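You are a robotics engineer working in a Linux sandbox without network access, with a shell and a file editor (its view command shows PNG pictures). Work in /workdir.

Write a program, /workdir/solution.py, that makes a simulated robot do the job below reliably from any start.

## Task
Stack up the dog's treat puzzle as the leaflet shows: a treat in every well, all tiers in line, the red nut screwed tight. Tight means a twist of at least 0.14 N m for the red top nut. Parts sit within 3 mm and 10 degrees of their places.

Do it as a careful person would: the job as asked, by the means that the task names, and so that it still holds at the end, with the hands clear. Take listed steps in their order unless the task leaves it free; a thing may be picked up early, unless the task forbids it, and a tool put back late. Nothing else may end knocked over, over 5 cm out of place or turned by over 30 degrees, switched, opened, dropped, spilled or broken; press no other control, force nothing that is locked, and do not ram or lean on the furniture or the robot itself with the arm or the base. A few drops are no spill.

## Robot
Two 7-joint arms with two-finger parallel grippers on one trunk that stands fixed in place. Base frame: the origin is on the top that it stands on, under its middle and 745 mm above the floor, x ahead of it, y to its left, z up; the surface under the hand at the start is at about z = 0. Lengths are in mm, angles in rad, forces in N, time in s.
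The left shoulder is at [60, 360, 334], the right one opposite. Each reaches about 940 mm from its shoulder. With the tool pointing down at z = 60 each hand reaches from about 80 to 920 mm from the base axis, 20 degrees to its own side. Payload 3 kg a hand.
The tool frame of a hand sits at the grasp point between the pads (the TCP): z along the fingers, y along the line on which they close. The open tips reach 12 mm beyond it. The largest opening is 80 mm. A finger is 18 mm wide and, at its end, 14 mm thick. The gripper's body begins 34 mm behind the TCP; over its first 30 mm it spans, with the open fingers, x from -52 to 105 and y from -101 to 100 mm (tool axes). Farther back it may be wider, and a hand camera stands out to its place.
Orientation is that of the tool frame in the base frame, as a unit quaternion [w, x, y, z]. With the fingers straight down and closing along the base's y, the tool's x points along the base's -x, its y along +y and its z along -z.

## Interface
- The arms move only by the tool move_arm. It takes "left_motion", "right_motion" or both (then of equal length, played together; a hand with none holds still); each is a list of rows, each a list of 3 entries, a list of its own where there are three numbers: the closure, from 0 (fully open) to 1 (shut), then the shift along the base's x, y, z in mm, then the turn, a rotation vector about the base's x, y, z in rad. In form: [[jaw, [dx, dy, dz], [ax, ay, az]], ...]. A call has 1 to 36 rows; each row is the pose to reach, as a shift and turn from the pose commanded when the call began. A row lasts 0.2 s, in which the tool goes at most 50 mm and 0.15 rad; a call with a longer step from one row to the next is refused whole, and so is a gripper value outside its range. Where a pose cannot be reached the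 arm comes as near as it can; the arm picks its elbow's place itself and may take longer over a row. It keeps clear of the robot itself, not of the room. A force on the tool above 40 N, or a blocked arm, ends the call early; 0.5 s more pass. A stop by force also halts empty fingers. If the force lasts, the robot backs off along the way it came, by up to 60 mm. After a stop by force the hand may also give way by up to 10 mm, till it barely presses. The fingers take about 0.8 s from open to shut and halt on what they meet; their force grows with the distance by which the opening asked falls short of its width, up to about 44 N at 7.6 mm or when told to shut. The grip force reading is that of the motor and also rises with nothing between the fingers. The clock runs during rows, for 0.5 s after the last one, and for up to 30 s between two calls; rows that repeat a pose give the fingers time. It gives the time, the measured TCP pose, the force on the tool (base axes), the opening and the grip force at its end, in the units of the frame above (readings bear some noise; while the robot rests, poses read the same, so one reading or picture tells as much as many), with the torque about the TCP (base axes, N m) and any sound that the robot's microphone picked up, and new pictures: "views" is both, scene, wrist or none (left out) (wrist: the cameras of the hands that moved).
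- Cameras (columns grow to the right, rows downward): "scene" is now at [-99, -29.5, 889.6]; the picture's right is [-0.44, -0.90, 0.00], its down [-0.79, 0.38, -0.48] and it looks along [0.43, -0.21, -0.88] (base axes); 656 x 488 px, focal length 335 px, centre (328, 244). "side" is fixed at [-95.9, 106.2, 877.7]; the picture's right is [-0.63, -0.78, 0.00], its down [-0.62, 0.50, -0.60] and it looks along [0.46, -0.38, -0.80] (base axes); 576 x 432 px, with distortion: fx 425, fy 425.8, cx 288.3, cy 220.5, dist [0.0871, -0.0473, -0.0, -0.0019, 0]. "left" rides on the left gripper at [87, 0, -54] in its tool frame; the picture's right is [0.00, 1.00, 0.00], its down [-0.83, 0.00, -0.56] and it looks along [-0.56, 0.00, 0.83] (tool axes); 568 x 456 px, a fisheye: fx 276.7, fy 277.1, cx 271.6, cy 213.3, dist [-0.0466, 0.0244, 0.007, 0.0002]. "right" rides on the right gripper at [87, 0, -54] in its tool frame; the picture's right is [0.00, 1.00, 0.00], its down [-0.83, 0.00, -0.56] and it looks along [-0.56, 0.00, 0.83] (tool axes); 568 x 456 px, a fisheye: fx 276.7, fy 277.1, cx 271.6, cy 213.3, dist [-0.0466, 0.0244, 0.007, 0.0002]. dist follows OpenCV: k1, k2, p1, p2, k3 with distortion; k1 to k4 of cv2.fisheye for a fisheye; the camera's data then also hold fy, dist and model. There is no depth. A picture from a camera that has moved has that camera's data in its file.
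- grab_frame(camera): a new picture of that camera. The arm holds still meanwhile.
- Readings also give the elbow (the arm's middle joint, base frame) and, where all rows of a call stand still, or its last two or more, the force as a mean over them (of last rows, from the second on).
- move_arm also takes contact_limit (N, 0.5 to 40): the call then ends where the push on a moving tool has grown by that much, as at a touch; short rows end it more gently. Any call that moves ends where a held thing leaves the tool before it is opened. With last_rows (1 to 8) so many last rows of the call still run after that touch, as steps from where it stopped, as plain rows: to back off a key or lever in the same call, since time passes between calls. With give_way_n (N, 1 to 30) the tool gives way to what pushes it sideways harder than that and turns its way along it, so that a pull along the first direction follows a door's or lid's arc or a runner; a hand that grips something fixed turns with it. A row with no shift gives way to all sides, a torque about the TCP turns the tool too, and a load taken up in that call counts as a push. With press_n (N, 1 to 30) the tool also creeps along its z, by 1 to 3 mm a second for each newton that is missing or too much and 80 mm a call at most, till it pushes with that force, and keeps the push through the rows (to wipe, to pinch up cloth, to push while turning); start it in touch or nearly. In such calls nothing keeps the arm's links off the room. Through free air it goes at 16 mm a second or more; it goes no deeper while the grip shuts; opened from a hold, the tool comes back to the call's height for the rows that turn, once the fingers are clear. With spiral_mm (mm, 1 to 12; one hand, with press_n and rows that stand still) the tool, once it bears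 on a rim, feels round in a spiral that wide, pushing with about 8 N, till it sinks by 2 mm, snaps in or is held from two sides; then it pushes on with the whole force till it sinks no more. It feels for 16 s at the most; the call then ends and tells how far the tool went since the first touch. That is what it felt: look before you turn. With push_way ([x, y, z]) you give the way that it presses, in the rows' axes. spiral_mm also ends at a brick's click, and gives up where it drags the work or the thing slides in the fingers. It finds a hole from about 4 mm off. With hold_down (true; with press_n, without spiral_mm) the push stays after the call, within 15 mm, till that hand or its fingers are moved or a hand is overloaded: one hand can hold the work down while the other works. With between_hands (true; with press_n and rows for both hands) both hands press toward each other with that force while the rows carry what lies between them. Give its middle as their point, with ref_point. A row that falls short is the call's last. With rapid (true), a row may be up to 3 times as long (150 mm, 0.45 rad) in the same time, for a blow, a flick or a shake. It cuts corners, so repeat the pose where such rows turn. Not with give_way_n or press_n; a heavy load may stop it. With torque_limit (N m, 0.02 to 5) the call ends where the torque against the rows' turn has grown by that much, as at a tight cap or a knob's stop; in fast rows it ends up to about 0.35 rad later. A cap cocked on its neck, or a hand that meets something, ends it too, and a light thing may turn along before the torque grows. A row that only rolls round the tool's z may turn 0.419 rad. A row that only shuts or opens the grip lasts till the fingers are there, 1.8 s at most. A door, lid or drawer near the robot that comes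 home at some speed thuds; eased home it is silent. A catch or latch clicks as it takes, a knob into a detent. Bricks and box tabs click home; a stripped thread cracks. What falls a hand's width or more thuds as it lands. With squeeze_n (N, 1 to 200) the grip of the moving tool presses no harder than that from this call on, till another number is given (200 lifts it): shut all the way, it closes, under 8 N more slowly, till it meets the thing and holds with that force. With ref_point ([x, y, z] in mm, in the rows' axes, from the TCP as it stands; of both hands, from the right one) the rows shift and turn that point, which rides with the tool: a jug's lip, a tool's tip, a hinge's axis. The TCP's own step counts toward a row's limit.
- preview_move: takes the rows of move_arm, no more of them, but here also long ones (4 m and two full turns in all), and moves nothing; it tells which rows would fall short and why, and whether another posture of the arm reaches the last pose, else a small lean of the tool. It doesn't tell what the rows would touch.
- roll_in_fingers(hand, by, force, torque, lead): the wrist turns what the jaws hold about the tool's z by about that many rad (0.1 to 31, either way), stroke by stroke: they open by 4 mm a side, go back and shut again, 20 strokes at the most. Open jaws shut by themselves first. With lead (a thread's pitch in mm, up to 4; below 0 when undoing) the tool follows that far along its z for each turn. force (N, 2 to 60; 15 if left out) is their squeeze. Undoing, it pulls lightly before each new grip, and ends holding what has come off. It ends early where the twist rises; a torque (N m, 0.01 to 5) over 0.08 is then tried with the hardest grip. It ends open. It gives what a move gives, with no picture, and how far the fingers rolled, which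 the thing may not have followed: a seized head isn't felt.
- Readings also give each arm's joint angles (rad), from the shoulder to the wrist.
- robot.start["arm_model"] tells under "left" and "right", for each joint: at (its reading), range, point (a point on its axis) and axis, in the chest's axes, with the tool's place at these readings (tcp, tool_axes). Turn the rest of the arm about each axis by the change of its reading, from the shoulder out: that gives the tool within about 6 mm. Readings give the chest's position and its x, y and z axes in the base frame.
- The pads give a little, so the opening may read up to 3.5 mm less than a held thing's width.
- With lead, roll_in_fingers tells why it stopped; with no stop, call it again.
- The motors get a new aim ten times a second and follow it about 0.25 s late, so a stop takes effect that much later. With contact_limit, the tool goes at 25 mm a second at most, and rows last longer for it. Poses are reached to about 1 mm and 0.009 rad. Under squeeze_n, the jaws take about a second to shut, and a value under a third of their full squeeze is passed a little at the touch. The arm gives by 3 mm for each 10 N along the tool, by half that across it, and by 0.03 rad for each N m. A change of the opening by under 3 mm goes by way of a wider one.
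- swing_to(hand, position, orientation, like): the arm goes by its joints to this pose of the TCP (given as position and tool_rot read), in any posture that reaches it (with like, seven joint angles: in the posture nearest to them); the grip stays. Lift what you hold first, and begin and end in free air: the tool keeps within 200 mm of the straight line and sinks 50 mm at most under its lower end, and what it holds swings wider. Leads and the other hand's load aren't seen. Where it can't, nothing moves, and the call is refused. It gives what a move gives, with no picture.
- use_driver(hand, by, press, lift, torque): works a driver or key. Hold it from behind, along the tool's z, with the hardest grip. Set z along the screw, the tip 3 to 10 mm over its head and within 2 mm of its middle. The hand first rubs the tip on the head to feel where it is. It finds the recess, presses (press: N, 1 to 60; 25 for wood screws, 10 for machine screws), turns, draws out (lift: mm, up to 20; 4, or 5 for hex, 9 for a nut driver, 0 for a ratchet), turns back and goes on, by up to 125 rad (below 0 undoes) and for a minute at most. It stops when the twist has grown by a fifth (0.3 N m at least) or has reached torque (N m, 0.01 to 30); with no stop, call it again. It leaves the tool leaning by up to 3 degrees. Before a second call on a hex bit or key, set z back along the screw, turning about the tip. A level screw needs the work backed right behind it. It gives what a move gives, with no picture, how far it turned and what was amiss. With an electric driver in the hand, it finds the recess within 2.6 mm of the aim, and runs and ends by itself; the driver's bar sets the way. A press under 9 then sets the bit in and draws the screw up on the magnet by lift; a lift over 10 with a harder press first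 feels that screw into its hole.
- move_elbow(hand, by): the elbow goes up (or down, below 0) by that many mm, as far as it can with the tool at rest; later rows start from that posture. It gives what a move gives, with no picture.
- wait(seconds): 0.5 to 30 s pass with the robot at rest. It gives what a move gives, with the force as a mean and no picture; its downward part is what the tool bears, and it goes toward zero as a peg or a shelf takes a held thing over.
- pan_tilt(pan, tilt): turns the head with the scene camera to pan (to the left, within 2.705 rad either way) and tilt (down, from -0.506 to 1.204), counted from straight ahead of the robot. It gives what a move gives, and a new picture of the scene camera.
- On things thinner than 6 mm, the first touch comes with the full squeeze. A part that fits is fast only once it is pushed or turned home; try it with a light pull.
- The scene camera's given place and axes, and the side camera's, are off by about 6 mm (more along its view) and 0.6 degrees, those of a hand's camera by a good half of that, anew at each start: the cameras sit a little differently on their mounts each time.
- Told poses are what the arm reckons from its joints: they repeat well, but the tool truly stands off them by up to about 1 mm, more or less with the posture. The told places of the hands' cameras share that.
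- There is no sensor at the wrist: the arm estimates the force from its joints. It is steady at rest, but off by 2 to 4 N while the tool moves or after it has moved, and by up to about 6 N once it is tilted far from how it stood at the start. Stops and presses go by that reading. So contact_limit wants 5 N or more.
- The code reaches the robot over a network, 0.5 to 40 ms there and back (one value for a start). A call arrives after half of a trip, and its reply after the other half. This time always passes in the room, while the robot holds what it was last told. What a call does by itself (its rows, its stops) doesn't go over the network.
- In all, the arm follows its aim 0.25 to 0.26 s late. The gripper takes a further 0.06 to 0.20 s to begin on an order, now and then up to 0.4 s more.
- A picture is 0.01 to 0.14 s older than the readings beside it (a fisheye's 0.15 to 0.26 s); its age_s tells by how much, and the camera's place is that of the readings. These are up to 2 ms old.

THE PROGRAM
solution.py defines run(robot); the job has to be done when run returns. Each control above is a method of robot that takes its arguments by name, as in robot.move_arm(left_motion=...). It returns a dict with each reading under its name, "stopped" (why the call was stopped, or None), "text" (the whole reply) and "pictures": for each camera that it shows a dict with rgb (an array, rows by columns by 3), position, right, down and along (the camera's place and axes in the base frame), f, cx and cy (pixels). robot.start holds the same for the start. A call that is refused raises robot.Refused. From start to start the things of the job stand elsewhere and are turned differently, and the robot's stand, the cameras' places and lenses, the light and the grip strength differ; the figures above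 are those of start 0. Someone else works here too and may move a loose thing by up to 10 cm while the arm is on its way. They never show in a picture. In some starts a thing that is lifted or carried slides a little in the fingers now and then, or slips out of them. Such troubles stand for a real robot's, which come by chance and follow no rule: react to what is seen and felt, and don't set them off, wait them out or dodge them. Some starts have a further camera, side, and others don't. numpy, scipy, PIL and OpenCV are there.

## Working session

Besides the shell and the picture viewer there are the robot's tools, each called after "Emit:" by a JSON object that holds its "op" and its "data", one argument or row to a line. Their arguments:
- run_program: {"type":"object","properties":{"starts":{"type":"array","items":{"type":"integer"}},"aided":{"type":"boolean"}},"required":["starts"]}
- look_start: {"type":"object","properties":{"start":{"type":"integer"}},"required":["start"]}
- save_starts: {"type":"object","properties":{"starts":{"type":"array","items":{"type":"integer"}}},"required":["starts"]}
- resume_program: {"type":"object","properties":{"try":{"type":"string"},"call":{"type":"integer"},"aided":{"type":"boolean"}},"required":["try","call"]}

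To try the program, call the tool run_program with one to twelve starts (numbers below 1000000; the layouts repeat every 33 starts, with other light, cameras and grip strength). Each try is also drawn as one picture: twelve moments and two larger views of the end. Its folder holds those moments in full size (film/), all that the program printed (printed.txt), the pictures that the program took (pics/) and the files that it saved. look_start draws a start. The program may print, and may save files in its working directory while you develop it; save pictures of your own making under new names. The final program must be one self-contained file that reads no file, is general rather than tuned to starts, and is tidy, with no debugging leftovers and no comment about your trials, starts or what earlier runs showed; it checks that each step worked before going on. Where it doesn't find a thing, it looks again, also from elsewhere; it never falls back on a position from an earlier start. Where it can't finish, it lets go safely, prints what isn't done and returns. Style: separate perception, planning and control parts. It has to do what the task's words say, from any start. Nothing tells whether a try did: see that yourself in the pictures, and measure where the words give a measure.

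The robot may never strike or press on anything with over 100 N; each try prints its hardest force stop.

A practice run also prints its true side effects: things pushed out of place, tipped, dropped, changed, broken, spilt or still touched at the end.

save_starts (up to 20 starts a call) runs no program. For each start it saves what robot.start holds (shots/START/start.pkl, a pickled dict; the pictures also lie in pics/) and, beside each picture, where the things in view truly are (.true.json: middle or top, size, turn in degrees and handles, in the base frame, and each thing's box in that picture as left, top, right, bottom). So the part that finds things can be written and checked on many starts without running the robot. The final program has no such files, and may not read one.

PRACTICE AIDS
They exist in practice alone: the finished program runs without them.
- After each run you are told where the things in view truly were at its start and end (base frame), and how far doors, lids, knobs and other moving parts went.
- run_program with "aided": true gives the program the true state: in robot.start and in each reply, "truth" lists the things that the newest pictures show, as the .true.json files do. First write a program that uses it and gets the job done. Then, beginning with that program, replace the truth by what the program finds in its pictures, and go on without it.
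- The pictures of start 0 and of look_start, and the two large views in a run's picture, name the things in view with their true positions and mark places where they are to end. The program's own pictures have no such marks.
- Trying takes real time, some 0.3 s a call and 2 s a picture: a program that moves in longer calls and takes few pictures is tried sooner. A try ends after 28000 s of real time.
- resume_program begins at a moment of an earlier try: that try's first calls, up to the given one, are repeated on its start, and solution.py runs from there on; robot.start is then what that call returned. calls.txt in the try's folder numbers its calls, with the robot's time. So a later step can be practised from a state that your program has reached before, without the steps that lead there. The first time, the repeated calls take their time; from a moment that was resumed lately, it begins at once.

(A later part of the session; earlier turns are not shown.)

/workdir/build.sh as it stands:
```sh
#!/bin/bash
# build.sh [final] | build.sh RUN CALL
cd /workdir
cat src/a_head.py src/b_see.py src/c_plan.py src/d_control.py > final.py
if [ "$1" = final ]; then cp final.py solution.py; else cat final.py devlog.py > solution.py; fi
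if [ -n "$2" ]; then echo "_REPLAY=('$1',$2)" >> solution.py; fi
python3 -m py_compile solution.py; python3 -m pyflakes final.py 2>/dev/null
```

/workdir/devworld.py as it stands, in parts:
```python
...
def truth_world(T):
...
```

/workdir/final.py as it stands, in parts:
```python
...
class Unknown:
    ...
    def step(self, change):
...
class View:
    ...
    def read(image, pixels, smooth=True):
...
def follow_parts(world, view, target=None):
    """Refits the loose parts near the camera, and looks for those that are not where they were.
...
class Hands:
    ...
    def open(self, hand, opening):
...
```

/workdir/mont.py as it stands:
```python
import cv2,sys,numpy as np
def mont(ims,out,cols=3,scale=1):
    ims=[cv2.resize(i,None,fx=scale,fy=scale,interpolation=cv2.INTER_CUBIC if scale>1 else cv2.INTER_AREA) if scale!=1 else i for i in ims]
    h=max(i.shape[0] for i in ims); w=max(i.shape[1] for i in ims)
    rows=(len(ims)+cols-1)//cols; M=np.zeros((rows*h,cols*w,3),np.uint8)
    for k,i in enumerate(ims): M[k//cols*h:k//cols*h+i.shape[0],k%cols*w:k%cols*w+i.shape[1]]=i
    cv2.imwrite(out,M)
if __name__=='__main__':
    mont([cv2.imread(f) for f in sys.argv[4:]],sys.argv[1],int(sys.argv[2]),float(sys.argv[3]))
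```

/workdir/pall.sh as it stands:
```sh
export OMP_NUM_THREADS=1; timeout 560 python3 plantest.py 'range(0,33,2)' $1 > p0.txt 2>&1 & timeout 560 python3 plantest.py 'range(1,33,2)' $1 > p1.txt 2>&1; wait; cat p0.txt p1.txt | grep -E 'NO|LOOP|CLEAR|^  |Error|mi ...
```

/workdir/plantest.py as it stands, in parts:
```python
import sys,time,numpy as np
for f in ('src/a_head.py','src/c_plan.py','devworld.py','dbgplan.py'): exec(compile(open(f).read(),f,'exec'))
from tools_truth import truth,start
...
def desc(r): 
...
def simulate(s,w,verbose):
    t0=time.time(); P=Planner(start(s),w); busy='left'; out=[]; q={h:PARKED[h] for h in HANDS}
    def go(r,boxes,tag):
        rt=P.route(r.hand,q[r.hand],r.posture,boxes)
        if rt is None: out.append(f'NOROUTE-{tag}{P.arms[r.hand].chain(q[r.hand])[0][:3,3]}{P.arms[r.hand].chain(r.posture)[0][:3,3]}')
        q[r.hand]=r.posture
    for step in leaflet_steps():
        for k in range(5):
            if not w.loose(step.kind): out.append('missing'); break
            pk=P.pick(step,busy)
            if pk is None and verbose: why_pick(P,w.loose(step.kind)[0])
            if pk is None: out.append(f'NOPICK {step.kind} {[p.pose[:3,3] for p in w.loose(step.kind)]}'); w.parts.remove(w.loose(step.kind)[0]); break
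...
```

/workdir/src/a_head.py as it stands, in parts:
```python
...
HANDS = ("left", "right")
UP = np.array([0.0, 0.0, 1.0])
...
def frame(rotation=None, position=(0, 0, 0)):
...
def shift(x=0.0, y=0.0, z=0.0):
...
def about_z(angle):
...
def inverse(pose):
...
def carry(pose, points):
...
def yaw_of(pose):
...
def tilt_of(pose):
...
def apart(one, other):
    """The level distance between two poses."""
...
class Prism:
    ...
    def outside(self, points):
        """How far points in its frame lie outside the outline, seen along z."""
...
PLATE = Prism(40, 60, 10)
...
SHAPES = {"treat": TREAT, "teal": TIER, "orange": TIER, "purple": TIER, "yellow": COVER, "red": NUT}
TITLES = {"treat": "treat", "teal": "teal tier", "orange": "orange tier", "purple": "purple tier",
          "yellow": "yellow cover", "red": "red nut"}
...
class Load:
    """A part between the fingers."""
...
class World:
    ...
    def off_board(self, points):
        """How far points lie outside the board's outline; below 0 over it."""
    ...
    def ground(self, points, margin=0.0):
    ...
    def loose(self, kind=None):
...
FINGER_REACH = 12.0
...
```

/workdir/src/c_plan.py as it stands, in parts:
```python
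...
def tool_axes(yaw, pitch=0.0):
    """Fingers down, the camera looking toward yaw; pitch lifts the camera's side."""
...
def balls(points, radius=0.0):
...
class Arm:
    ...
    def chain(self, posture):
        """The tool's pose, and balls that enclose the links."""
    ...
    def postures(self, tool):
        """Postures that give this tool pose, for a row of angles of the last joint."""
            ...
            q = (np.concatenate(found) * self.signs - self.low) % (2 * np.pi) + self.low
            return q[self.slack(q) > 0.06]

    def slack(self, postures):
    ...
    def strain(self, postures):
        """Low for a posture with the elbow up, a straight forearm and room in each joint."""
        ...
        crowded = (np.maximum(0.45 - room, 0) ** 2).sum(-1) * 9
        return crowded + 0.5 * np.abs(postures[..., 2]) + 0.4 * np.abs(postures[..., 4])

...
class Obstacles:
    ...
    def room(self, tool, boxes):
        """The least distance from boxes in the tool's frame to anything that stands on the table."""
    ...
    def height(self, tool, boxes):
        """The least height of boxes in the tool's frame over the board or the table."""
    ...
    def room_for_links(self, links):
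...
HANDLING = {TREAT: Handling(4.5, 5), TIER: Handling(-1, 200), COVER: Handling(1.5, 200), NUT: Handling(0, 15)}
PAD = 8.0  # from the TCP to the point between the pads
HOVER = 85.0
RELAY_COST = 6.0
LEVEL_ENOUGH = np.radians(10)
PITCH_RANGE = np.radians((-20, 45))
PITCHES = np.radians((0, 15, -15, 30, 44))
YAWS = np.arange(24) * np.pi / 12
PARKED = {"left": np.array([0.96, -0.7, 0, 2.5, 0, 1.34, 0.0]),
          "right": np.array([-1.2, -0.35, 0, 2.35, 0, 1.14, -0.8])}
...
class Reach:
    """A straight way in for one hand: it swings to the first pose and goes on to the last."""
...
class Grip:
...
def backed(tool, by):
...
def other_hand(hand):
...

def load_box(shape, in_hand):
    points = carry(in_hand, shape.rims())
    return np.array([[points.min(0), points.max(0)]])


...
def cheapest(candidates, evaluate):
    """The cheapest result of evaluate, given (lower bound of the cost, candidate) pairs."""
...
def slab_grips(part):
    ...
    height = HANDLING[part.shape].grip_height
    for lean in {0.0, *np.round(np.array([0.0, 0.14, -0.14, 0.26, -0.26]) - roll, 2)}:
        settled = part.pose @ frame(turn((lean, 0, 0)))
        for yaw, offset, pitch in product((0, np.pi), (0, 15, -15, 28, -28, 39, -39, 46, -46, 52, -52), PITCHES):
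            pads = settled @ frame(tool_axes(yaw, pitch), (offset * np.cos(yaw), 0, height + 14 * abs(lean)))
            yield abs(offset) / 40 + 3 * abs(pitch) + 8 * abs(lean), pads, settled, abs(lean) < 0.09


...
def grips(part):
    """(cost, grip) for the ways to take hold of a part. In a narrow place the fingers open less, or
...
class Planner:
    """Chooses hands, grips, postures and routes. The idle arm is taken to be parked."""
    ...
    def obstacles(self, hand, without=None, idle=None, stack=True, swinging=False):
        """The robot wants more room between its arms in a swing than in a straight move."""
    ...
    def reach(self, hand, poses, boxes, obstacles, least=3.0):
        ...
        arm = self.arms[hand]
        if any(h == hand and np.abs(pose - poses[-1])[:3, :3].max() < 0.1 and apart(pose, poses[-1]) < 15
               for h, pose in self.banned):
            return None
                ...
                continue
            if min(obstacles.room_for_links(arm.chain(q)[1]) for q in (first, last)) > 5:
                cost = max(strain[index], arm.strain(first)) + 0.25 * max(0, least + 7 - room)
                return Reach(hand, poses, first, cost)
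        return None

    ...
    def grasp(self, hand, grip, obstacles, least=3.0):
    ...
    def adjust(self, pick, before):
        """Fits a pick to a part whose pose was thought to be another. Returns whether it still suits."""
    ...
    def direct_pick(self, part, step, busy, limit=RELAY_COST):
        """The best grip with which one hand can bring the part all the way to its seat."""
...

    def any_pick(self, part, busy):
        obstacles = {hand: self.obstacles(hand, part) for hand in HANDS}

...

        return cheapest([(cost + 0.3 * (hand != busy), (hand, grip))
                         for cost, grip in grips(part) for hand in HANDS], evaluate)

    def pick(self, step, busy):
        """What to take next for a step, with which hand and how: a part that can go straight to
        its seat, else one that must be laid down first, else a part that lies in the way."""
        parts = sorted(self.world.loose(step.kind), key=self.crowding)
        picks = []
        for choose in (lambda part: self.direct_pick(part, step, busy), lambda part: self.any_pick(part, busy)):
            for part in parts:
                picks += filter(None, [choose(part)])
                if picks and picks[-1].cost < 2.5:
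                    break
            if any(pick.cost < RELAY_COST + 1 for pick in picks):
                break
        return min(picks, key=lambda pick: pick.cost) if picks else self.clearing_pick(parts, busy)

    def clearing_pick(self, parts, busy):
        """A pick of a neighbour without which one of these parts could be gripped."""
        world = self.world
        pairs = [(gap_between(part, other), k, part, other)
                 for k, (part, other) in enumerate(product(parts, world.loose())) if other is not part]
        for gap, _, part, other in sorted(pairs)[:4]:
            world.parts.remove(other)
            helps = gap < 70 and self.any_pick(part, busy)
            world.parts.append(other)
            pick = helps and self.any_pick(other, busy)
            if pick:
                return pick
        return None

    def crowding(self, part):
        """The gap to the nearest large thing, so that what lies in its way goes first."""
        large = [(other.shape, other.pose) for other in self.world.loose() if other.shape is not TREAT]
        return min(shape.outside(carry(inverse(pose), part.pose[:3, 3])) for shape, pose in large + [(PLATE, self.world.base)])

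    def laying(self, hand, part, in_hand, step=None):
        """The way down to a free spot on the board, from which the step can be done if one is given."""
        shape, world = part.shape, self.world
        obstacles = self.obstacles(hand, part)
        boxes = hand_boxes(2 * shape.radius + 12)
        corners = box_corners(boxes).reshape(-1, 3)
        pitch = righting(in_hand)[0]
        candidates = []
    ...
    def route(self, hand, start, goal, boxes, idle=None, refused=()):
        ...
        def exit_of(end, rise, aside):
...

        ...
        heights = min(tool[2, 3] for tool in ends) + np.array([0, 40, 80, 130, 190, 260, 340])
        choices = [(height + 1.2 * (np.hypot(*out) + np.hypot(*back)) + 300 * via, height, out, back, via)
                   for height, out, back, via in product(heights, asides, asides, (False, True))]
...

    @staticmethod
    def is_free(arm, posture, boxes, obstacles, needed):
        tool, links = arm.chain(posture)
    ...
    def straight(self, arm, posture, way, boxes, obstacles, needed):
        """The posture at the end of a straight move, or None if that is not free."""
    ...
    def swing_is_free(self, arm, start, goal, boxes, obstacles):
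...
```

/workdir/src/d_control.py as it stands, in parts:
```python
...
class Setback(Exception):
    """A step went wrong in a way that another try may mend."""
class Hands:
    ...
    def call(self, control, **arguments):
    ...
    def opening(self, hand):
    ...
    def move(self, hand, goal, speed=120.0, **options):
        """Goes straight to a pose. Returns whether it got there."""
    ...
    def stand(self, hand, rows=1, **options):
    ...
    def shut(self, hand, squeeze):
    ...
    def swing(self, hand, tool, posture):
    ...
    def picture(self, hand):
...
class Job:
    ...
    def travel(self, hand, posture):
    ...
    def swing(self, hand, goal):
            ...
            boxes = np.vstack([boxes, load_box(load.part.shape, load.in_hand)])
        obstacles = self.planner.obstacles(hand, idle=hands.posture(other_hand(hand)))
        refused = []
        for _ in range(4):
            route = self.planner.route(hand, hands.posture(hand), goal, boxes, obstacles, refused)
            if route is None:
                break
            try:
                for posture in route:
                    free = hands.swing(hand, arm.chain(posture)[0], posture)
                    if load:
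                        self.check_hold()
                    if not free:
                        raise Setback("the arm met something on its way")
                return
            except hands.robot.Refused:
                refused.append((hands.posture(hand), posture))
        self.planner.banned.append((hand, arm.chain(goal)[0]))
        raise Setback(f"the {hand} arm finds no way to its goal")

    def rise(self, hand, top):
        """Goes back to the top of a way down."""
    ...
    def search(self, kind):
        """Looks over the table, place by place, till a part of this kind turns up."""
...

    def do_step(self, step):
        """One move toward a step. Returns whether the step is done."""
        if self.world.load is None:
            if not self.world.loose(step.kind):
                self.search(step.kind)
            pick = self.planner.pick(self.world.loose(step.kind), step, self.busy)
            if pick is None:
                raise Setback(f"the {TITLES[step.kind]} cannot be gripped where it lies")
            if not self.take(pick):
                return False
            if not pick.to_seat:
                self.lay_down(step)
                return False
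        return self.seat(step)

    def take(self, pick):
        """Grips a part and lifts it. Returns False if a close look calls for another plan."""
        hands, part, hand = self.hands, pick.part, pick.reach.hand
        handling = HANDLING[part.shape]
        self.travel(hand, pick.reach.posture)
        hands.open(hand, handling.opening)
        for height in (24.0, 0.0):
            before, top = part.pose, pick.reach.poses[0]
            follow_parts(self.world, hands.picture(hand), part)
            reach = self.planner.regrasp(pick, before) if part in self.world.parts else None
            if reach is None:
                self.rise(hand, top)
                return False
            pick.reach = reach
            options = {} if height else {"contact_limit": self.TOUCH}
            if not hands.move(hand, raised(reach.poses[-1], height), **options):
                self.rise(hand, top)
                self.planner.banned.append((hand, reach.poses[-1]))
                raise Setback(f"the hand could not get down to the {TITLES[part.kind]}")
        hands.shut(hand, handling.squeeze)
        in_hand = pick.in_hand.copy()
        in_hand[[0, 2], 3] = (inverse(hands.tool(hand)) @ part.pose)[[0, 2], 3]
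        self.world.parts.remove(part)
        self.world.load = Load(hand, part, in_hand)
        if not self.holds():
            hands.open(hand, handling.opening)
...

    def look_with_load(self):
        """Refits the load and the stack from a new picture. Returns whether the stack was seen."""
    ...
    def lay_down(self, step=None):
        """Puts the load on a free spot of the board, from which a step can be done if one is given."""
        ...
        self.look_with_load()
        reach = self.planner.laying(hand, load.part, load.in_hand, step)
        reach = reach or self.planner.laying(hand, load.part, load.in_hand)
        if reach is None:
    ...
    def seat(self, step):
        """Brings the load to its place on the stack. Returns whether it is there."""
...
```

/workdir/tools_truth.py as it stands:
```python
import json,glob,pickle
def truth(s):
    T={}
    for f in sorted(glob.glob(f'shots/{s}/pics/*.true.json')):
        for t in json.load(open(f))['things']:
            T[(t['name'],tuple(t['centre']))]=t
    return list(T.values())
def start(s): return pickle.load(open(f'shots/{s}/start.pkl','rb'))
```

```bash
cd /workdir && cat > d2.py <<'E'
import plantest as pt, sys, numpy as np
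from plantest import *
R0=Planner.route
def route(self,hand,start,goal,boxes,idle=None,refused=()):
    r=R0(self,hand,start,goal,boxes,idle,refused)
    if r is None:
        arm=self.arms[hand]; close,wide=(self.obstacles(hand,swinging=s) for s in (False,True))
        for q in (start,goal):
            T,L=arm.chain(q); print('   ',hand,T[:3,3],'yaw',round(np.degrees(yaw_of(T))),'p',round(np.degrees(np.arcsin(T[2,0]))),np.array2string(q,precision=2),'room %.0f links %.0f wide %.0f %.0f h %.0f'%(close.room(T,boxes),close.room_for_links(L),wide.room(T,boxes),wide.room_for_links(L),close.height(T,boxes)))
            if np.abs(q-PARKED[hand]).max()<.01: continue
            o=[]
            for way in ((0,0,100),(0,0,250),(70,0,60),(0,70,60),(-70,0,60),(0,-70,60),(150,0,100),(0,150,100)):
                p=self.straight(arm,q,np.array(way),boxes,close,-99); 
                o.append('x' if p is None else f"{close.room(arm.chain(p)[0],boxes):.0f}/{wide.room(arm.chain(p)[0],boxes):.0f}/{wide.room_for_links(arm.chain(p)[1]):.0f}")
            print('       ',o)
    return r
Planner.route=route
for s in eval(sys.argv[1]): simulate(s,truth_world(truth(s)),0)
E
export OMP_NUM_THREADS=1; timeout 400 python3 d2.py '(2,8,9,20,29)' | cut -c1-210 | grep -v '^[0-9]'
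```

```text
    right [ 322. -228.  171.] yaw -180 p 15 [ 0.44 -0.35 -0.02  2.88  0.13  0.86  0.32] room 34 links 42 wide 34 42 h 147
        ['35/35/42', '35/35/42', '35/35/42', '35/35/42', '35/35/42', '35/35/42', '35/35/42', '29/-9/-15']
    right [168.  96.  83.] yaw -39 p 42 [ 2.01  0.51 -0.48  2.18 -0.41  1.   -0.63] room 10 links 5 wide 10 -14 h 68
        ['35/15/-33', 'x', 'x', 'x', 'x', 'x', 'x', 'x']
    right [168.  96.  83.] yaw -39 p 42 [ 2.01  0.51 -0.48  2.18 -0.41  1.   -0.63] room 10 links 5 wide 10 -14 h 56
        ['35/15/-33', 'x', 'x', 'x', 'x', 'x', 'x', 'x']
    right [ 454. -174.   76.] yaw 0 p -20 [ 0.33  0.32  0.07  2.38  0.16  0.78 -2.87] room 29 links 42 wide 29 42 h 40
        ['35/35/42', '35/35/42', '28/28/42', '28/28/42', '34/34/42', '34/34/42', '-2/-2/42', '-0/-0/26']
    right [ 255. -384.  100.] yaw -57 p -15 [-0.26  0.19 -0.16  2.71 -2.78 -0.5   0.24] room 25 links 42 wide 25 42 h 42
        ['x', 'x', 'x', 'x', 'x', 'x', 'x', 'x']
    right [ 395. -303.  169.] yaw -45 p -15 [-0.07 -0.24  0.18  2.78  0.35  0.79 -2.53] room -4 links 42 wide -4 42 h 101
        ['35/35/42', '35/35/42', '35/35/42', '35/35/42', '35/35/42', '35/35/42', 'x', '35/35/42']
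    right [ 220. -771.  367.] yaw 157 p 0 [-1.2  -0.35  0.    2.35  0.    1.14 -0.8 ] room 35 links 42 wide 35 42 h 355
    right [ 257. -319.  103.] yaw -135 p 0 [ 0.08  0.13 -0.15  2.74 -2.79 -0.45  1.96] room 33 links 42 wide 33 42 h 85
        ['x', 'x', 'x', 'x', 'x', 'x', 'x', 'x']
    right [ 257. -319.  103.] yaw -135 p 0 [ 0.08  0.13 -0.15  2.74 -2.79 -0.45  1.96] room 33 links 42 wide 33 42 h 79
        ['x', 'x', 'x', 'x', 'x', 'x', 'x', 'x']
    right [ 449. -173.   78.] yaw -180 p 0 [ 0.47  0.22 -0.02  2.62  0.02  0.31  0.44] room 15 links 42 wide 15 42 h 45
        ['35/35/42', '35/35/42', '35/35/42', '35/35/42', '33/33/42', '34/34/42', '14/14/42', '14/14/0']
    right [ 220. -771.  367.] yaw 157 p 0 [-1.2  -0.35  0.    2.35  0.    1.14 -0.8 ] room 35 links 42 wide 35 42 h 355
    right [206.  68. 103.] yaw -23 p 15 [ 2.31  0.34 -0.95  2.53  0.04  0.46 -1.4 ] room 35 links 5 wide 35 -33 h 89
        ['x', 'x', 'x', 'x', 'x', 'x', 'x', 'x']
    right [206.  68. 103.] yaw -23 p 15 [ 2.31  0.34 -0.95  2.53  0.04  0.46 -1.4 ] room 35 links 5 wide 35 -33 h 77
        ['x', 'x', 'x', 'x', 'x', 'x', 'x', 'x']
    right [ 455. -177.   72.] yaw 150 p 45 [ 0.27  0.47 -0.02  2.18  0.57  1.18  0.35] room 9 links 42 wide 9 42 h 35
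        ['35/35/42', '35/35/42', '12/12/42', '12/12/42', '14/14/42', '30/30/42', '-5/-5/42', '-5/-5/42']
    right [ 582. -401.  110.] yaw -135 p 15 [-0.08  0.37  0.05  2.17 -0.29  0.8  -0.6 ] room 35 links 42 wide 35 42 h 42
        ['35/35/42', '35/35/42', '33/33/42', '34/34/42', '35/35/42', '35/35/42', '35/35/42', '3/3/42']
    right [ 307. -357.  169.] yaw 135 p 15 [-2.2   1.38  1.76  2.95 -1.08  1.43  1.5 ] room -4 links 37 wide -4 37 h 101
        ['35/35/42', '35/35/42', '35/35/42', '35/35/42', 'x', '35/35/42', '35/35/42', '35/35/42']
    right [ 307. -357.  169.] yaw 135 p 15 [-2.2   1.38  1.76  2.95 -1.08  1.43  1.5 ] room 35 links 37 wide 35 37 h 145
        ['35/35/42', '35/35/42', '35/35/42', '35/35/42', 'x', '35/35/42', '35/35/42', '35/35/42']
    right [ 220. -771.  367.] yaw 157 p 0 [-1.2  -0.35  0.    2.35  0.    1.14 -0.8 ] room 35 links 42 wide 35 42 h 355
```

```bash
cd /workdir && python3 - <<'E'
s=open('src/c_plan.py').read()
s=s.replace("""            return q[self.slack(q) > 0.06]
""","""            return q[(self.slack(q) > 0.06) & (np.abs(q[:, 2]) < 1.5) & (np.abs(q[:, 4]) < 2.0)]
""")
s=s.replace("""            if min(obstacles.room_for_links(arm.chain(q)[1]) for q in (first, last)) > 5:
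                cost = max(strain[index], arm.strain(first)) + 0.25 * max(0, least + 7 - room)
                return Reach(hand, poses, first, cost)
""","""            link_room = min(obstacles.room_for_links(arm.chain(q)[1]) for q in (first, last))
            if link_room > 2:
                tightness = 0.25 * max(0, least + 7 - room) + 0.04 * max(0, 35 - link_room)
                return Reach(hand, poses, first, max(strain[index], arm.strain(first)) + tightness)
""")
a=s.index("    def pick(self, step"); b=s.index("    def clearing_pick")
s=s[:a]+'''    def pick(self, step, busy):
        """What to take next for a step, with which hand and how. Parts beside the base go first,
        before the stack grows."""
        parts = sorted(self.world.loose(step.kind), key=self.crowding)
        beside = [part for part in parts if PLATE.outside(carry(inverse(self.world.base), part.pose[:3, 3])) < 70]
        return self.best_pick(beside, step, busy) or self.best_pick([p for p in parts if p not in beside], step, busy)

    def best_pick(self, parts, step, busy):
        picks = []
        for choose in (lambda part: self.direct_pick(part, step, busy), lambda part: self.any_pick(part, busy)):
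            for part in parts:
                picks += filter(None, [choose(part)])
                if picks and picks[-1].cost < 2.5:
                    break
            if any(pick.cost < RELAY_COST + 1 for pick in picks):
                break
        return min(picks, key=lambda pick: pick.cost, default=None)

    def drag(self, part, busy):
        """How to draw a slab, with the fingertips on its top, to where it can be gripped:
        the way down and the level shift; or None."""
        world, pose, shape = self.world, part.pose, part.shape
        rims = carry(pose, shape.rims())
        fixed = self.obstacles(busy, part)
        low = fixed.balls[(fixed.balls[:, 2] - fixed.balls[:, 3] < rims[:, 2].max())]

        def gap(way):
            return (shape.outside(carry(inverse(pose), low[:, :3] - way)) - low[:, 3]).min()

        def climbs(way):
            return ((world.ground(rims + way, 1.0) > rims[:, 2] + 3).sum()
                    > (world.ground(rims, 1.0) > rims[:, 2] + 3).sum() + 2 * len(rims) * (tilt_of(pose) > 0.05))

        ways = [about_z(yaw_of(pose) + angle)[:, 0] * far for far in (25, 45, 70, 100) for angle in YAWS[::2]]
        for way in ways:
            if climbs(way) or min(gap(way * share) for share in (0.3, 0.6, 1.0)) < min(3.0, gap(0 * way) - 0.5):
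                continue
            if world.off_board((pose[:3, 3] + way)) > max(-20.0, world.off_board(pose[:3, 3]) + 30 * (pose[2, 3] < 14)):
                continue
            part.pose = shift(*way) @ pose
            pick = self.any_pick(part, busy, limit=2.0)
            part.pose = pose
            if pick is None or pick.cost > RELAY_COST + 4:
                continue
            touches = []
            for hand, yaw, pitch in product(HANDS, (np.pi / 2, -np.pi / 2), PITCHES[:4]):
                tips = pose @ frame(tool_axes(yaw, pitch), UP * (shape.height / 2 + 9 * abs(np.sin(pitch))))
                touches.append((3 * abs(pitch) + 0.3 * (hand != busy), (hand, backed(tips, FINGER_REACH))))

            def evaluate(touch):
                obstacles = self.obstacles(touch[0], part)
                ends = [self.grasp(touch[0], Grip(tool, None, DRAG_OPENING, False), obstacles)
                        for tool in (touch[1], shift(*way) @ touch[1])]
                return ends[1] and ends[0]

            reach = cheapest(touches, evaluate)
            if reach:
                return reach, way
        return None

'''+s[b:]
s=s.replace("def any_pick(self, part, busy):","def any_pick(self, part, busy, limit=np.inf):").replace("""                         for cost, grip in grips(part) for hand in HANDS], evaluate)""","""                         for cost, grip in grips(part) for hand in HANDS if cost < limit], evaluate)""")
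s=s.replace("HOVER = 85.0\n","HOVER = 85.0\nDRAG_OPENING = 36.0\n")
s=s.replace("for lean in {0.0, *np.round(np.array([0.0, 0.14, -0.14, 0.26, -0.26]) - roll, 2)}:","for lean in {0.0, *np.round(np.array([0.0, 0.08, -0.08]) - roll, 2), round(-roll / 2, 2)}:")
s=s.replace("height + 14 * abs(lean)))","height + 25 * abs(lean)))")
open('src/c_plan.py','w').write(s)
s=open('plantest.py').read()
s=s.replace("""            if pk is None and verbose""","""            if pk is None and SHAPES[step.kind].half:
                part=w.loose(step.kind)[0]; t=time.time(); d=P.drag(part,busy)
                if d: out.append(f'[DRAG {step.kind} {part.pose[:2,3]} {desc(d[0])} {d[1]} {time.time()-t:.0f}s]'); part.pose=shift(*d[1])@part.pose; continue
            pk=pk or P.clearing_pick(w.loose(step.kind),busy)
            if pk is None and verbose""")
open('plantest.py','w').write(s)
E
sed -i "s/NO|LOOP/DRAG|NO|LOOP/" pall.sh; bash pall.sh v; cat p0.txt p1.txt | grep -v '^ ' | awk '{printf "%s:%s ",$1,$2}'
```

```text
2 11s NOROUTE-pick[ 322. -228.  171.][168.  96.  83.] r NOROUTE-lay[168.  96.  83.][ 454. -174.   76.] R R
8 5s r NOROUTE-lay[ 261. -408.   91.][ 548. -293.   72.] R
10 13s [teal [ 678. -406.] r p-1 r-13 c0.9 o62 x39] [DRAG orange [ 516. -165.] r p0 r0 c0.0 [-24.  -6.   0.] 1s] R R
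14 7s r NOROUTE-pick[ 394. -302.  171.][194.  60. 107.] NOROUTE-place[194.  60. 107.][ 385. -293.  169.]
16 10s r NOROUTE-park[ 211. -191.   76.][ 220. -771.  368.] NOROUTE-pick[ 385. -293.  169.][ 234. -300.  102.] NOROUTE-place[ 234. -300.  102.][ 321. -229.  171.] r
19 7s [DRAG orange [ 209. -315.] l p30 r0 c3.1 [ 34. -61.   0.] 1s]
27 8s NOROUTE-pick[ 394. -302.  171.][205.  59. 109.] NOROUTE-place[205.  59. 109.][ 329. -237.  169.]
31 6s r [DRAG yellow [ 575. -227.] l p0 r0 c0.0 [-23.  10.   0.] 0s]
0:7s 2:11s 4:8s 6:5s 8:5s 10:13s 12:6s 14:7s 16:10s 18:10s 20:5s 22:7s 24:7s 26:10s 28:6s 30:5s 32:6s 1:5s 3:7s 5:11s 7:14s 9:7s 11:6s 13:10s 15:16s 17:5s 19:7s 21:5s 23:5s 25:9s 27:8s 29:28s 31:6s 
```

```bash
cd /workdir && export OMP_NUM_THREADS=1; timeout 400 python3 d2.py '(8,14,16,27)' | cut -c1-170 | grep -v '^[0-9]' | awk '!s[$0]++'
```

```text
    right [ 261. -408.   91.] yaw 123 p 30 [-2.42  1.14  1.42  2.94 -1.07  1.22  1.27] room 18 links 39 wide 18 39 h 4
        ['x', 'x', 'x', 'x', 'x', 'x', 'x', 'x']
    right [ 548. -293.   72.] yaw 120 p 30 [ 0.02  0.44 -0.01  2.2   0.61  0.88  0.58] room 35 links 42 wide 35 42 h -24
        ['35/35/42', 'x', '35/35/42', '35/35/42', '23/23/42', '35/35/42', '29/29/42', '26/26/42']
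    left [ 394. -302.  171.] yaw 135 p 0 [ 1.1   0.78  0.01  1.32 -0.01  1.04  0.32] room 35 links 42 wide 35 42 h 149
        ['35/35/42', '35/35/42', '35/35/42', '35/35/42', '35/4/26', 'x', 'x', '35/35/42']
    left [194.  60. 107.] yaw -131 p 1 [-0.81  1.36  1.48  2.93 -1.86  1.3  -3.24] room 35 links 38 wide 35 38 h 84
    left [194.  60. 107.] yaw -131 p 1 [-0.81  1.36  1.48  2.93 -1.86  1.3  -3.24] room 21 links 38 wide 21 38 h 82
    left [ 385. -293.  169.] yaw 135 p 0 [ 1.11  0.73 -0.    1.4   0.    1.    0.32] room 13 links 42 wide 13 42 h 141
        ['35/35/42', '35/35/42', '35/35/42', '35/35/42', '31/-7/23', '35/35/42', 'x', '35/35/42']
    right [ 211. -191.   76.] yaw -60 p -20 [ 0.04  0.22  0.11  2.92 -1.98 -0.33  0.03] room 20 links 42 wide 20 42 h 52
    right [ 220. -771.  368.] yaw 157 p 0 [-1.2  -0.35  0.    2.35  0.    1.14 -0.8 ] room 35 links 42 wide 35 42 h 356
    left [ 385. -293.  169.] yaw 135 p 0 [ 1.11  0.73 -0.    1.41  0.    1.    0.32] room 35 links 42 wide 35 42 h 147
    left [ 234. -300.  102.] yaw -120 p 15 [ 0.37  1.09  1.06  1.75 -1.04  0.78 -3.42] room 29 links 42 wide 1 4 h 88
        ['-7/-45/-10', '17/-21/27', '35/31/42', '22/-16/31', 'x', '-27/-65/-30', 'x', '35/27/42']
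    left [ 234. -300.  102.] yaw -120 p 15 [ 0.37  1.09  1.06  1.75 -1.04  0.78 -3.42] room 29 links 42 wide 1 4 h 76
        ['-7/-45/-10', '19/-19/27', '35/31/42', '22/-16/31', 'x', '-27/-65/-30', 'x', '35/27/42']
    left [ 321. -229.  171.] yaw 135 p 15 [ 1.15  0.61 -0.02  1.58  0.11  1.2   0.29] room 35 links 42 wide 31 41 h 135
        ['35/18/42', '35/35/33', '35/35/42', '35/35/42', '-3/-41/20', '35/20/42', '35/35/42', '35/35/42']
    left [205.  59. 109.] yaw 36 p 2 [-0.82  1.33  1.5   2.91 -1.81  1.27 -0.37] room 35 links 42 wide 35 42 h 86
    left [205.  59. 109.] yaw 36 p 2 [-0.82  1.33  1.5   2.91 -1.81  1.27 -0.37] room 17 links 42 wide 17 42 h 81
    left [ 329. -237.  169.] yaw 135 p 0 [ 1.17  0.51 -0.03  1.79  0.02  0.84  0.35] room 13 links 42 wide 13 40 h 141
        ['35/17/42', '35/35/33', '35/35/42', '35/35/42', '-6/-44/14', '35/9/18', '35/35/42', 'x']
```

```bash
cd /workdir && python3 - <<'E'
s=open('src/c_plan.py').read()
s=s.replace("return crowded + 0.5 * np.abs(postures[..., 2]) + 0.4 * np.abs(postures[..., 4])","""twists = np.abs(postures[..., [2, 4]])
        return crowded + twists @ (0.5, 0.4) + np.maximum(twists - 0.9, 0) @ (5, 3)""")
s=s.replace("""def load_box(shape, in_hand):
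    points = carry(in_hand, shape.rims())
    return np.array([[points.min(0), points.max(0)]])
""","""def load_boxes(shape, in_hand):
    rims = shape.rims()
    slices = np.array_split(carry(in_hand, rims[rims[:, 0].argsort()]), 8 if shape.half else 1)
    return np.array([[points.min(0), points.max(0)] for points in slices])
""")
a=s.index("        choices = [(height + 1.2"); b=s.index("    @staticmethod\n    def is_free")
s=s[:a]+'''        choices = sorted(product(heights, asides, asides), key=lambda c: c[0] + 1.2 * (np.hypot(*c[1]) + np.hypot(*c[2])))
        dice, tried = np.random.default_rng(0), set()
        for height, out, back in choices:
            rises = [round(height - tool[2, 3]) * (height - tool[2, 3] > 15) for tool in ends]
            first, last = exit_of(0, rises[0], out), exit_of(1, rises[1], back)
            if first is None or last is None or (id(first), id(last)) in tried:
                continue
            tried.add((id(first), id(last)))
            detours = [[]]
            if len(tried) > 12 or height > heights[3]:
                middle = (first + last) / 2 - (0, 0.3, 0, 0, 0, 0, 0)
                vias = [(middle + PARKED[hand]) / 2, *dice.normal(middle, 0.35, (4, 7))]
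                detours += [[via] for via in vias if arm.slack(via) > 0.1 and self.is_free(arm, via, boxes, wide, 30)]
            for detour in detours:
                stops = [first, *detour, last]
                swings = list(zip(stops, stops[1:]))
                if any(np.abs(np.subtract(swing, other)).max() < 0.15 for swing in swings for other in refused):
                    continue
                if all(self.swing_is_free(arm, *swing, boxes, wide) for swing in swings):
                    return ([(False, first)] * (first is not start) + [(True, posture) for posture in stops[1:]]
                            + [(False, goal)] * (last is not goal))
            if len(tried) > 300:
                break
        return None

'''+s[b:]
s=s.replace("""        return min(picks, key=lambda pick: pick.cost, default=None)""","""        return min(picks, key=lambda pick: pick.cost, default=None)""")
open('src/c_plan.py','w').write(s)
E
sed -i 's/load_box(/load_boxes(/' plantest.py src/d_control.py; bash pall.sh v; cat p0.txt p1.txt | grep -v '^ ' | awk '{printf "%s:%s ",$1,$2}'
```

```text
2 11s NOROUTE-pick[ 322. -228.  171.][168.  96.  83.] r NOROUTE-lay[168.  96.  83.][ 454. -174.   76.] R R
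10 13s [teal [ 678. -406.] r p-1 r-13 c0.9 o62 x39] [DRAG orange [ 516. -165.] r p0 r0 c0.0 [-24.  -6.   0.] 1s] R R
19 7s [DRAG orange [ 209. -315.] l p30 r0 c2.3 [ 34. -61.   0.] 1s]
31 7s r [DRAG yellow [ 575. -227.] l p0 r0 c0.0 [-23.  10.   0.] 0s]
0:7s 2:11s 4:8s 6:5s 8:5s 10:13s 12:5s 14:4s 16:8s 18:7s 20:5s 22:7s 24:7s 26:9s 28:6s 30:5s 32:6s 1:4s 3:7s 5:12s 7:15s 9:8s 11:6s 13:9s 15:16s 17:5s 19:7s 21:5s 23:5s 25:9s 27:5s 29:28s 31:7s 
```

```bash
cd /workdir && tail -12 runs/015_start1/calls.txt | tr '\n' ';'; python3 - <<'E'
import cv2,glob
from mont import mont
F=sorted(glob.glob('runs/015_start1/pics/*.png'))[-3:]+sorted(glob.glob('runs/015_start1/film/*'))[-2:]
print(F)
ims=[cv2.resize(cv2.imread(f),(480,380)) for f in F[1:]]
mont(ims,'v/a.png',4,.7)
E
```

```text
378 576.6 s swing_to;379 582.4 s swing_to;380 583.4 s wait;381 583.4 s grab_frame;382 584.3 s move_arm;383 585.9 s move_arm;384 621.2 s roll_in_fingers;385 622.4 s move_arm;386 623.5 s move_arm;387 624.6 s wait;388 624.6 s grab_frame;389 627.4 s swing_to;['runs/015_start1/pics/425_left.png', 'runs/015_start1/pics/433_left.png', 'runs/015_start1/pics/441_left.png', 'runs/015_start1/film/10_519s.png', 'runs/015_start1/film/11_627s.png']
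```

View /workdir/v/a.png

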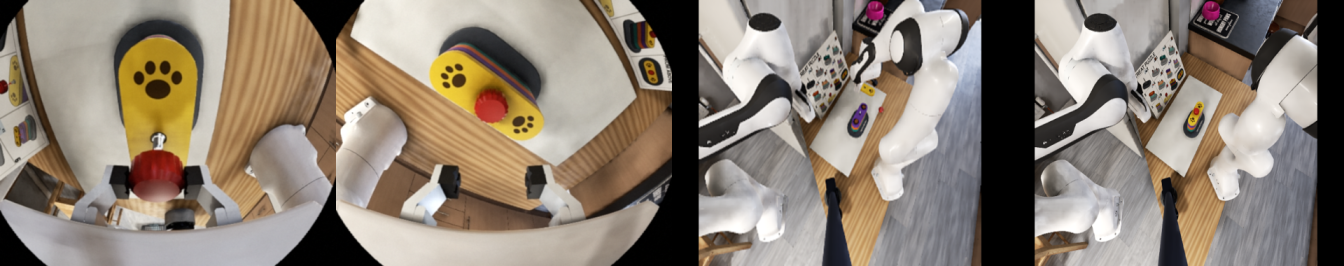

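```bash
cd /workdir && python3 - <<'E'
s=open('src/d_control.py').read()
a=s.index("        obstacles = self.planner.obstacles(hand, idle="); b=s.index("        self.planner.banned.append((hand, arm.chain(goal)[0]))")
s=s[:a]+'''        refused = []
        for _ in range(4):
            route = self.planner.route(hand, hands.posture(hand), goal, boxes, hands.posture(other_hand(hand)), refused)
            if route is None:
                break
            try:
                for swinging, posture in route:
                    tool = arm.chain(posture)[0]
                    arrived = hands.swing(hand, tool, posture) if swinging else hands.move(hand, tool, speed=180)
                    if load:
                        self.check_hold()
                    if not arrived:
                        break
                else:
                    return
                break
            except hands.robot.Refused:
                refused.append((hands.posture(hand), posture))
'''+s[b:]
a=s.index("    def do_step(self"); b=s.index("    def look_with_load")
s=s[:a]+'''    def do_step(self, step):
        """One move toward a step. Returns whether the step is done."""
        world, planner = self.world, self.planner
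        if world.load is None:
            if not world.loose(step.kind):
                self.search(step.kind)
            parts = world.loose(step.kind)
            pick = planner.pick(step, self.busy)
            drag = pick is None and SHAPES[step.kind].half and planner.drag(parts[0], self.busy)
            if drag:
                self.drag(parts[0], *drag)
                return False
            pick = pick or planner.clearing_pick(parts, self.busy)
            if pick is None:
                raise Setback(f"the {TITLES[step.kind]} cannot be gripped where it lies")
            if not self.take(pick):
                return False
            if not pick.to_seat:
                self.lay_down(step)
                return False
        if world.load.part.kind != step.kind:
            self.lay_down()
            return False
        return self.seat(step)

    def take(self, pick):
        """Grips a part and lifts it. Returns False if a close look calls for another plan."""
        hands, world, part, grip, hand = self.hands, self.world, pick.part, pick.grip, pick.reach.hand
        self.travel(hand, pick.reach.posture)
        hands.open(hand, grip.opening)
        for distance in (24.0, 0.0):
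            before, top = part.pose, pick.reach.poses[0]
            follow_parts(world, hands.picture(hand), part)
            if part not in world.parts or not self.planner.adjust(pick, before):
                self.rise(hand, top)
                return False
            options = {} if distance else {"contact_limit": self.TOUCH}
            if not hands.move(hand, backed(grip.tool, distance), **options):
                self.rise(hand, top)
                self.planner.banned.append((hand, grip.tool))
                raise Setback(f"the hand could not get down to the {TITLES[part.kind]}")
        hands.shut(hand, HANDLING[part.shape].squeeze)
        in_hand = grip.in_hand.copy()
        in_hand[[0, 2], 3] = (inverse(hands.tool(hand)) @ part.pose)[[0, 2], 3]
        world.parts.remove(part)
        world.load = Load(hand, part, in_hand)
        self.rise(hand, pick.reach.poses[0])
        self.check_hold()
        return True

    def drag(self, part, reach, way):
        """Draws a slab along with the fingertips on its top."""
        hands, hand = self.hands, reach.hand
        self.travel(hand, reach.posture)
        hands.open(hand, DRAG_OPENING)
        before = part.pose
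        follow_parts(self.world, hands.picture(hand), part)
        if part not in self.world.parts or apart(before, part.pose) > 10:
            return
        touch = shift(*(part.pose - before)[:3, 3]) @ reach.poses[-1]
        hands.move(hand, backed(touch, 10))
        hands.move(hand, backed(touch, -4), contact_limit=6)
        hands.stand(hand, 3, press_n=8)
        hands.move(hand, shift(*way) @ hands.tool(hand), speed=30, press_n=8)
        self.rise(hand, backed(hands.tool(hand), HOVER))
        part.pose, part.views = shift(*way) @ part.pose, []
        follow_parts(self.world, hands.picture(hand), part)

    def check_hold(self):
        load = self.world.load
        if self.hands.opening(load.hand) < 9:
            self.world.load = None
            raise Setback(f"the {TITLES[load.part.kind]} is not between the fingers")

'''+s[b:]
s=s.replace("""        reach = self.planner.laying(hand, load.part, load.in_hand, step)
        reach = reach or self""","""        reach = step and step.kind == load.part.kind and self.planner.laying(hand, load.part, load.in_hand, step)
        reach = reach or self""")
s=s.replace("""        for _ in range(4):
            reply = hands.call("roll_in_fingers", hand=hand, by=25.0,""","""        for _ in range(14):
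            reply = hands.call("roll_in_fingers", hand=hand, by=6.0,""")
open('src/d_control.py','w').write(s)
s=open('src/c_plan.py').read()
s=s.replace("np.abs(pose - poses[-1])[:3, :3].max() < 0.1 and apart(pose, poses[-1]) < 15\n               for h, pose in self.banned)","np.abs(pose - end)[:3, :3].max() < 0.2 and np.linalg.norm((pose - end)[:3, 3]) < 25\n               for h, pose in self.banned for end in poses)")
open('src/c_plan.py','w').write(s)
E
./build.sh
```

```text
(no output)
```

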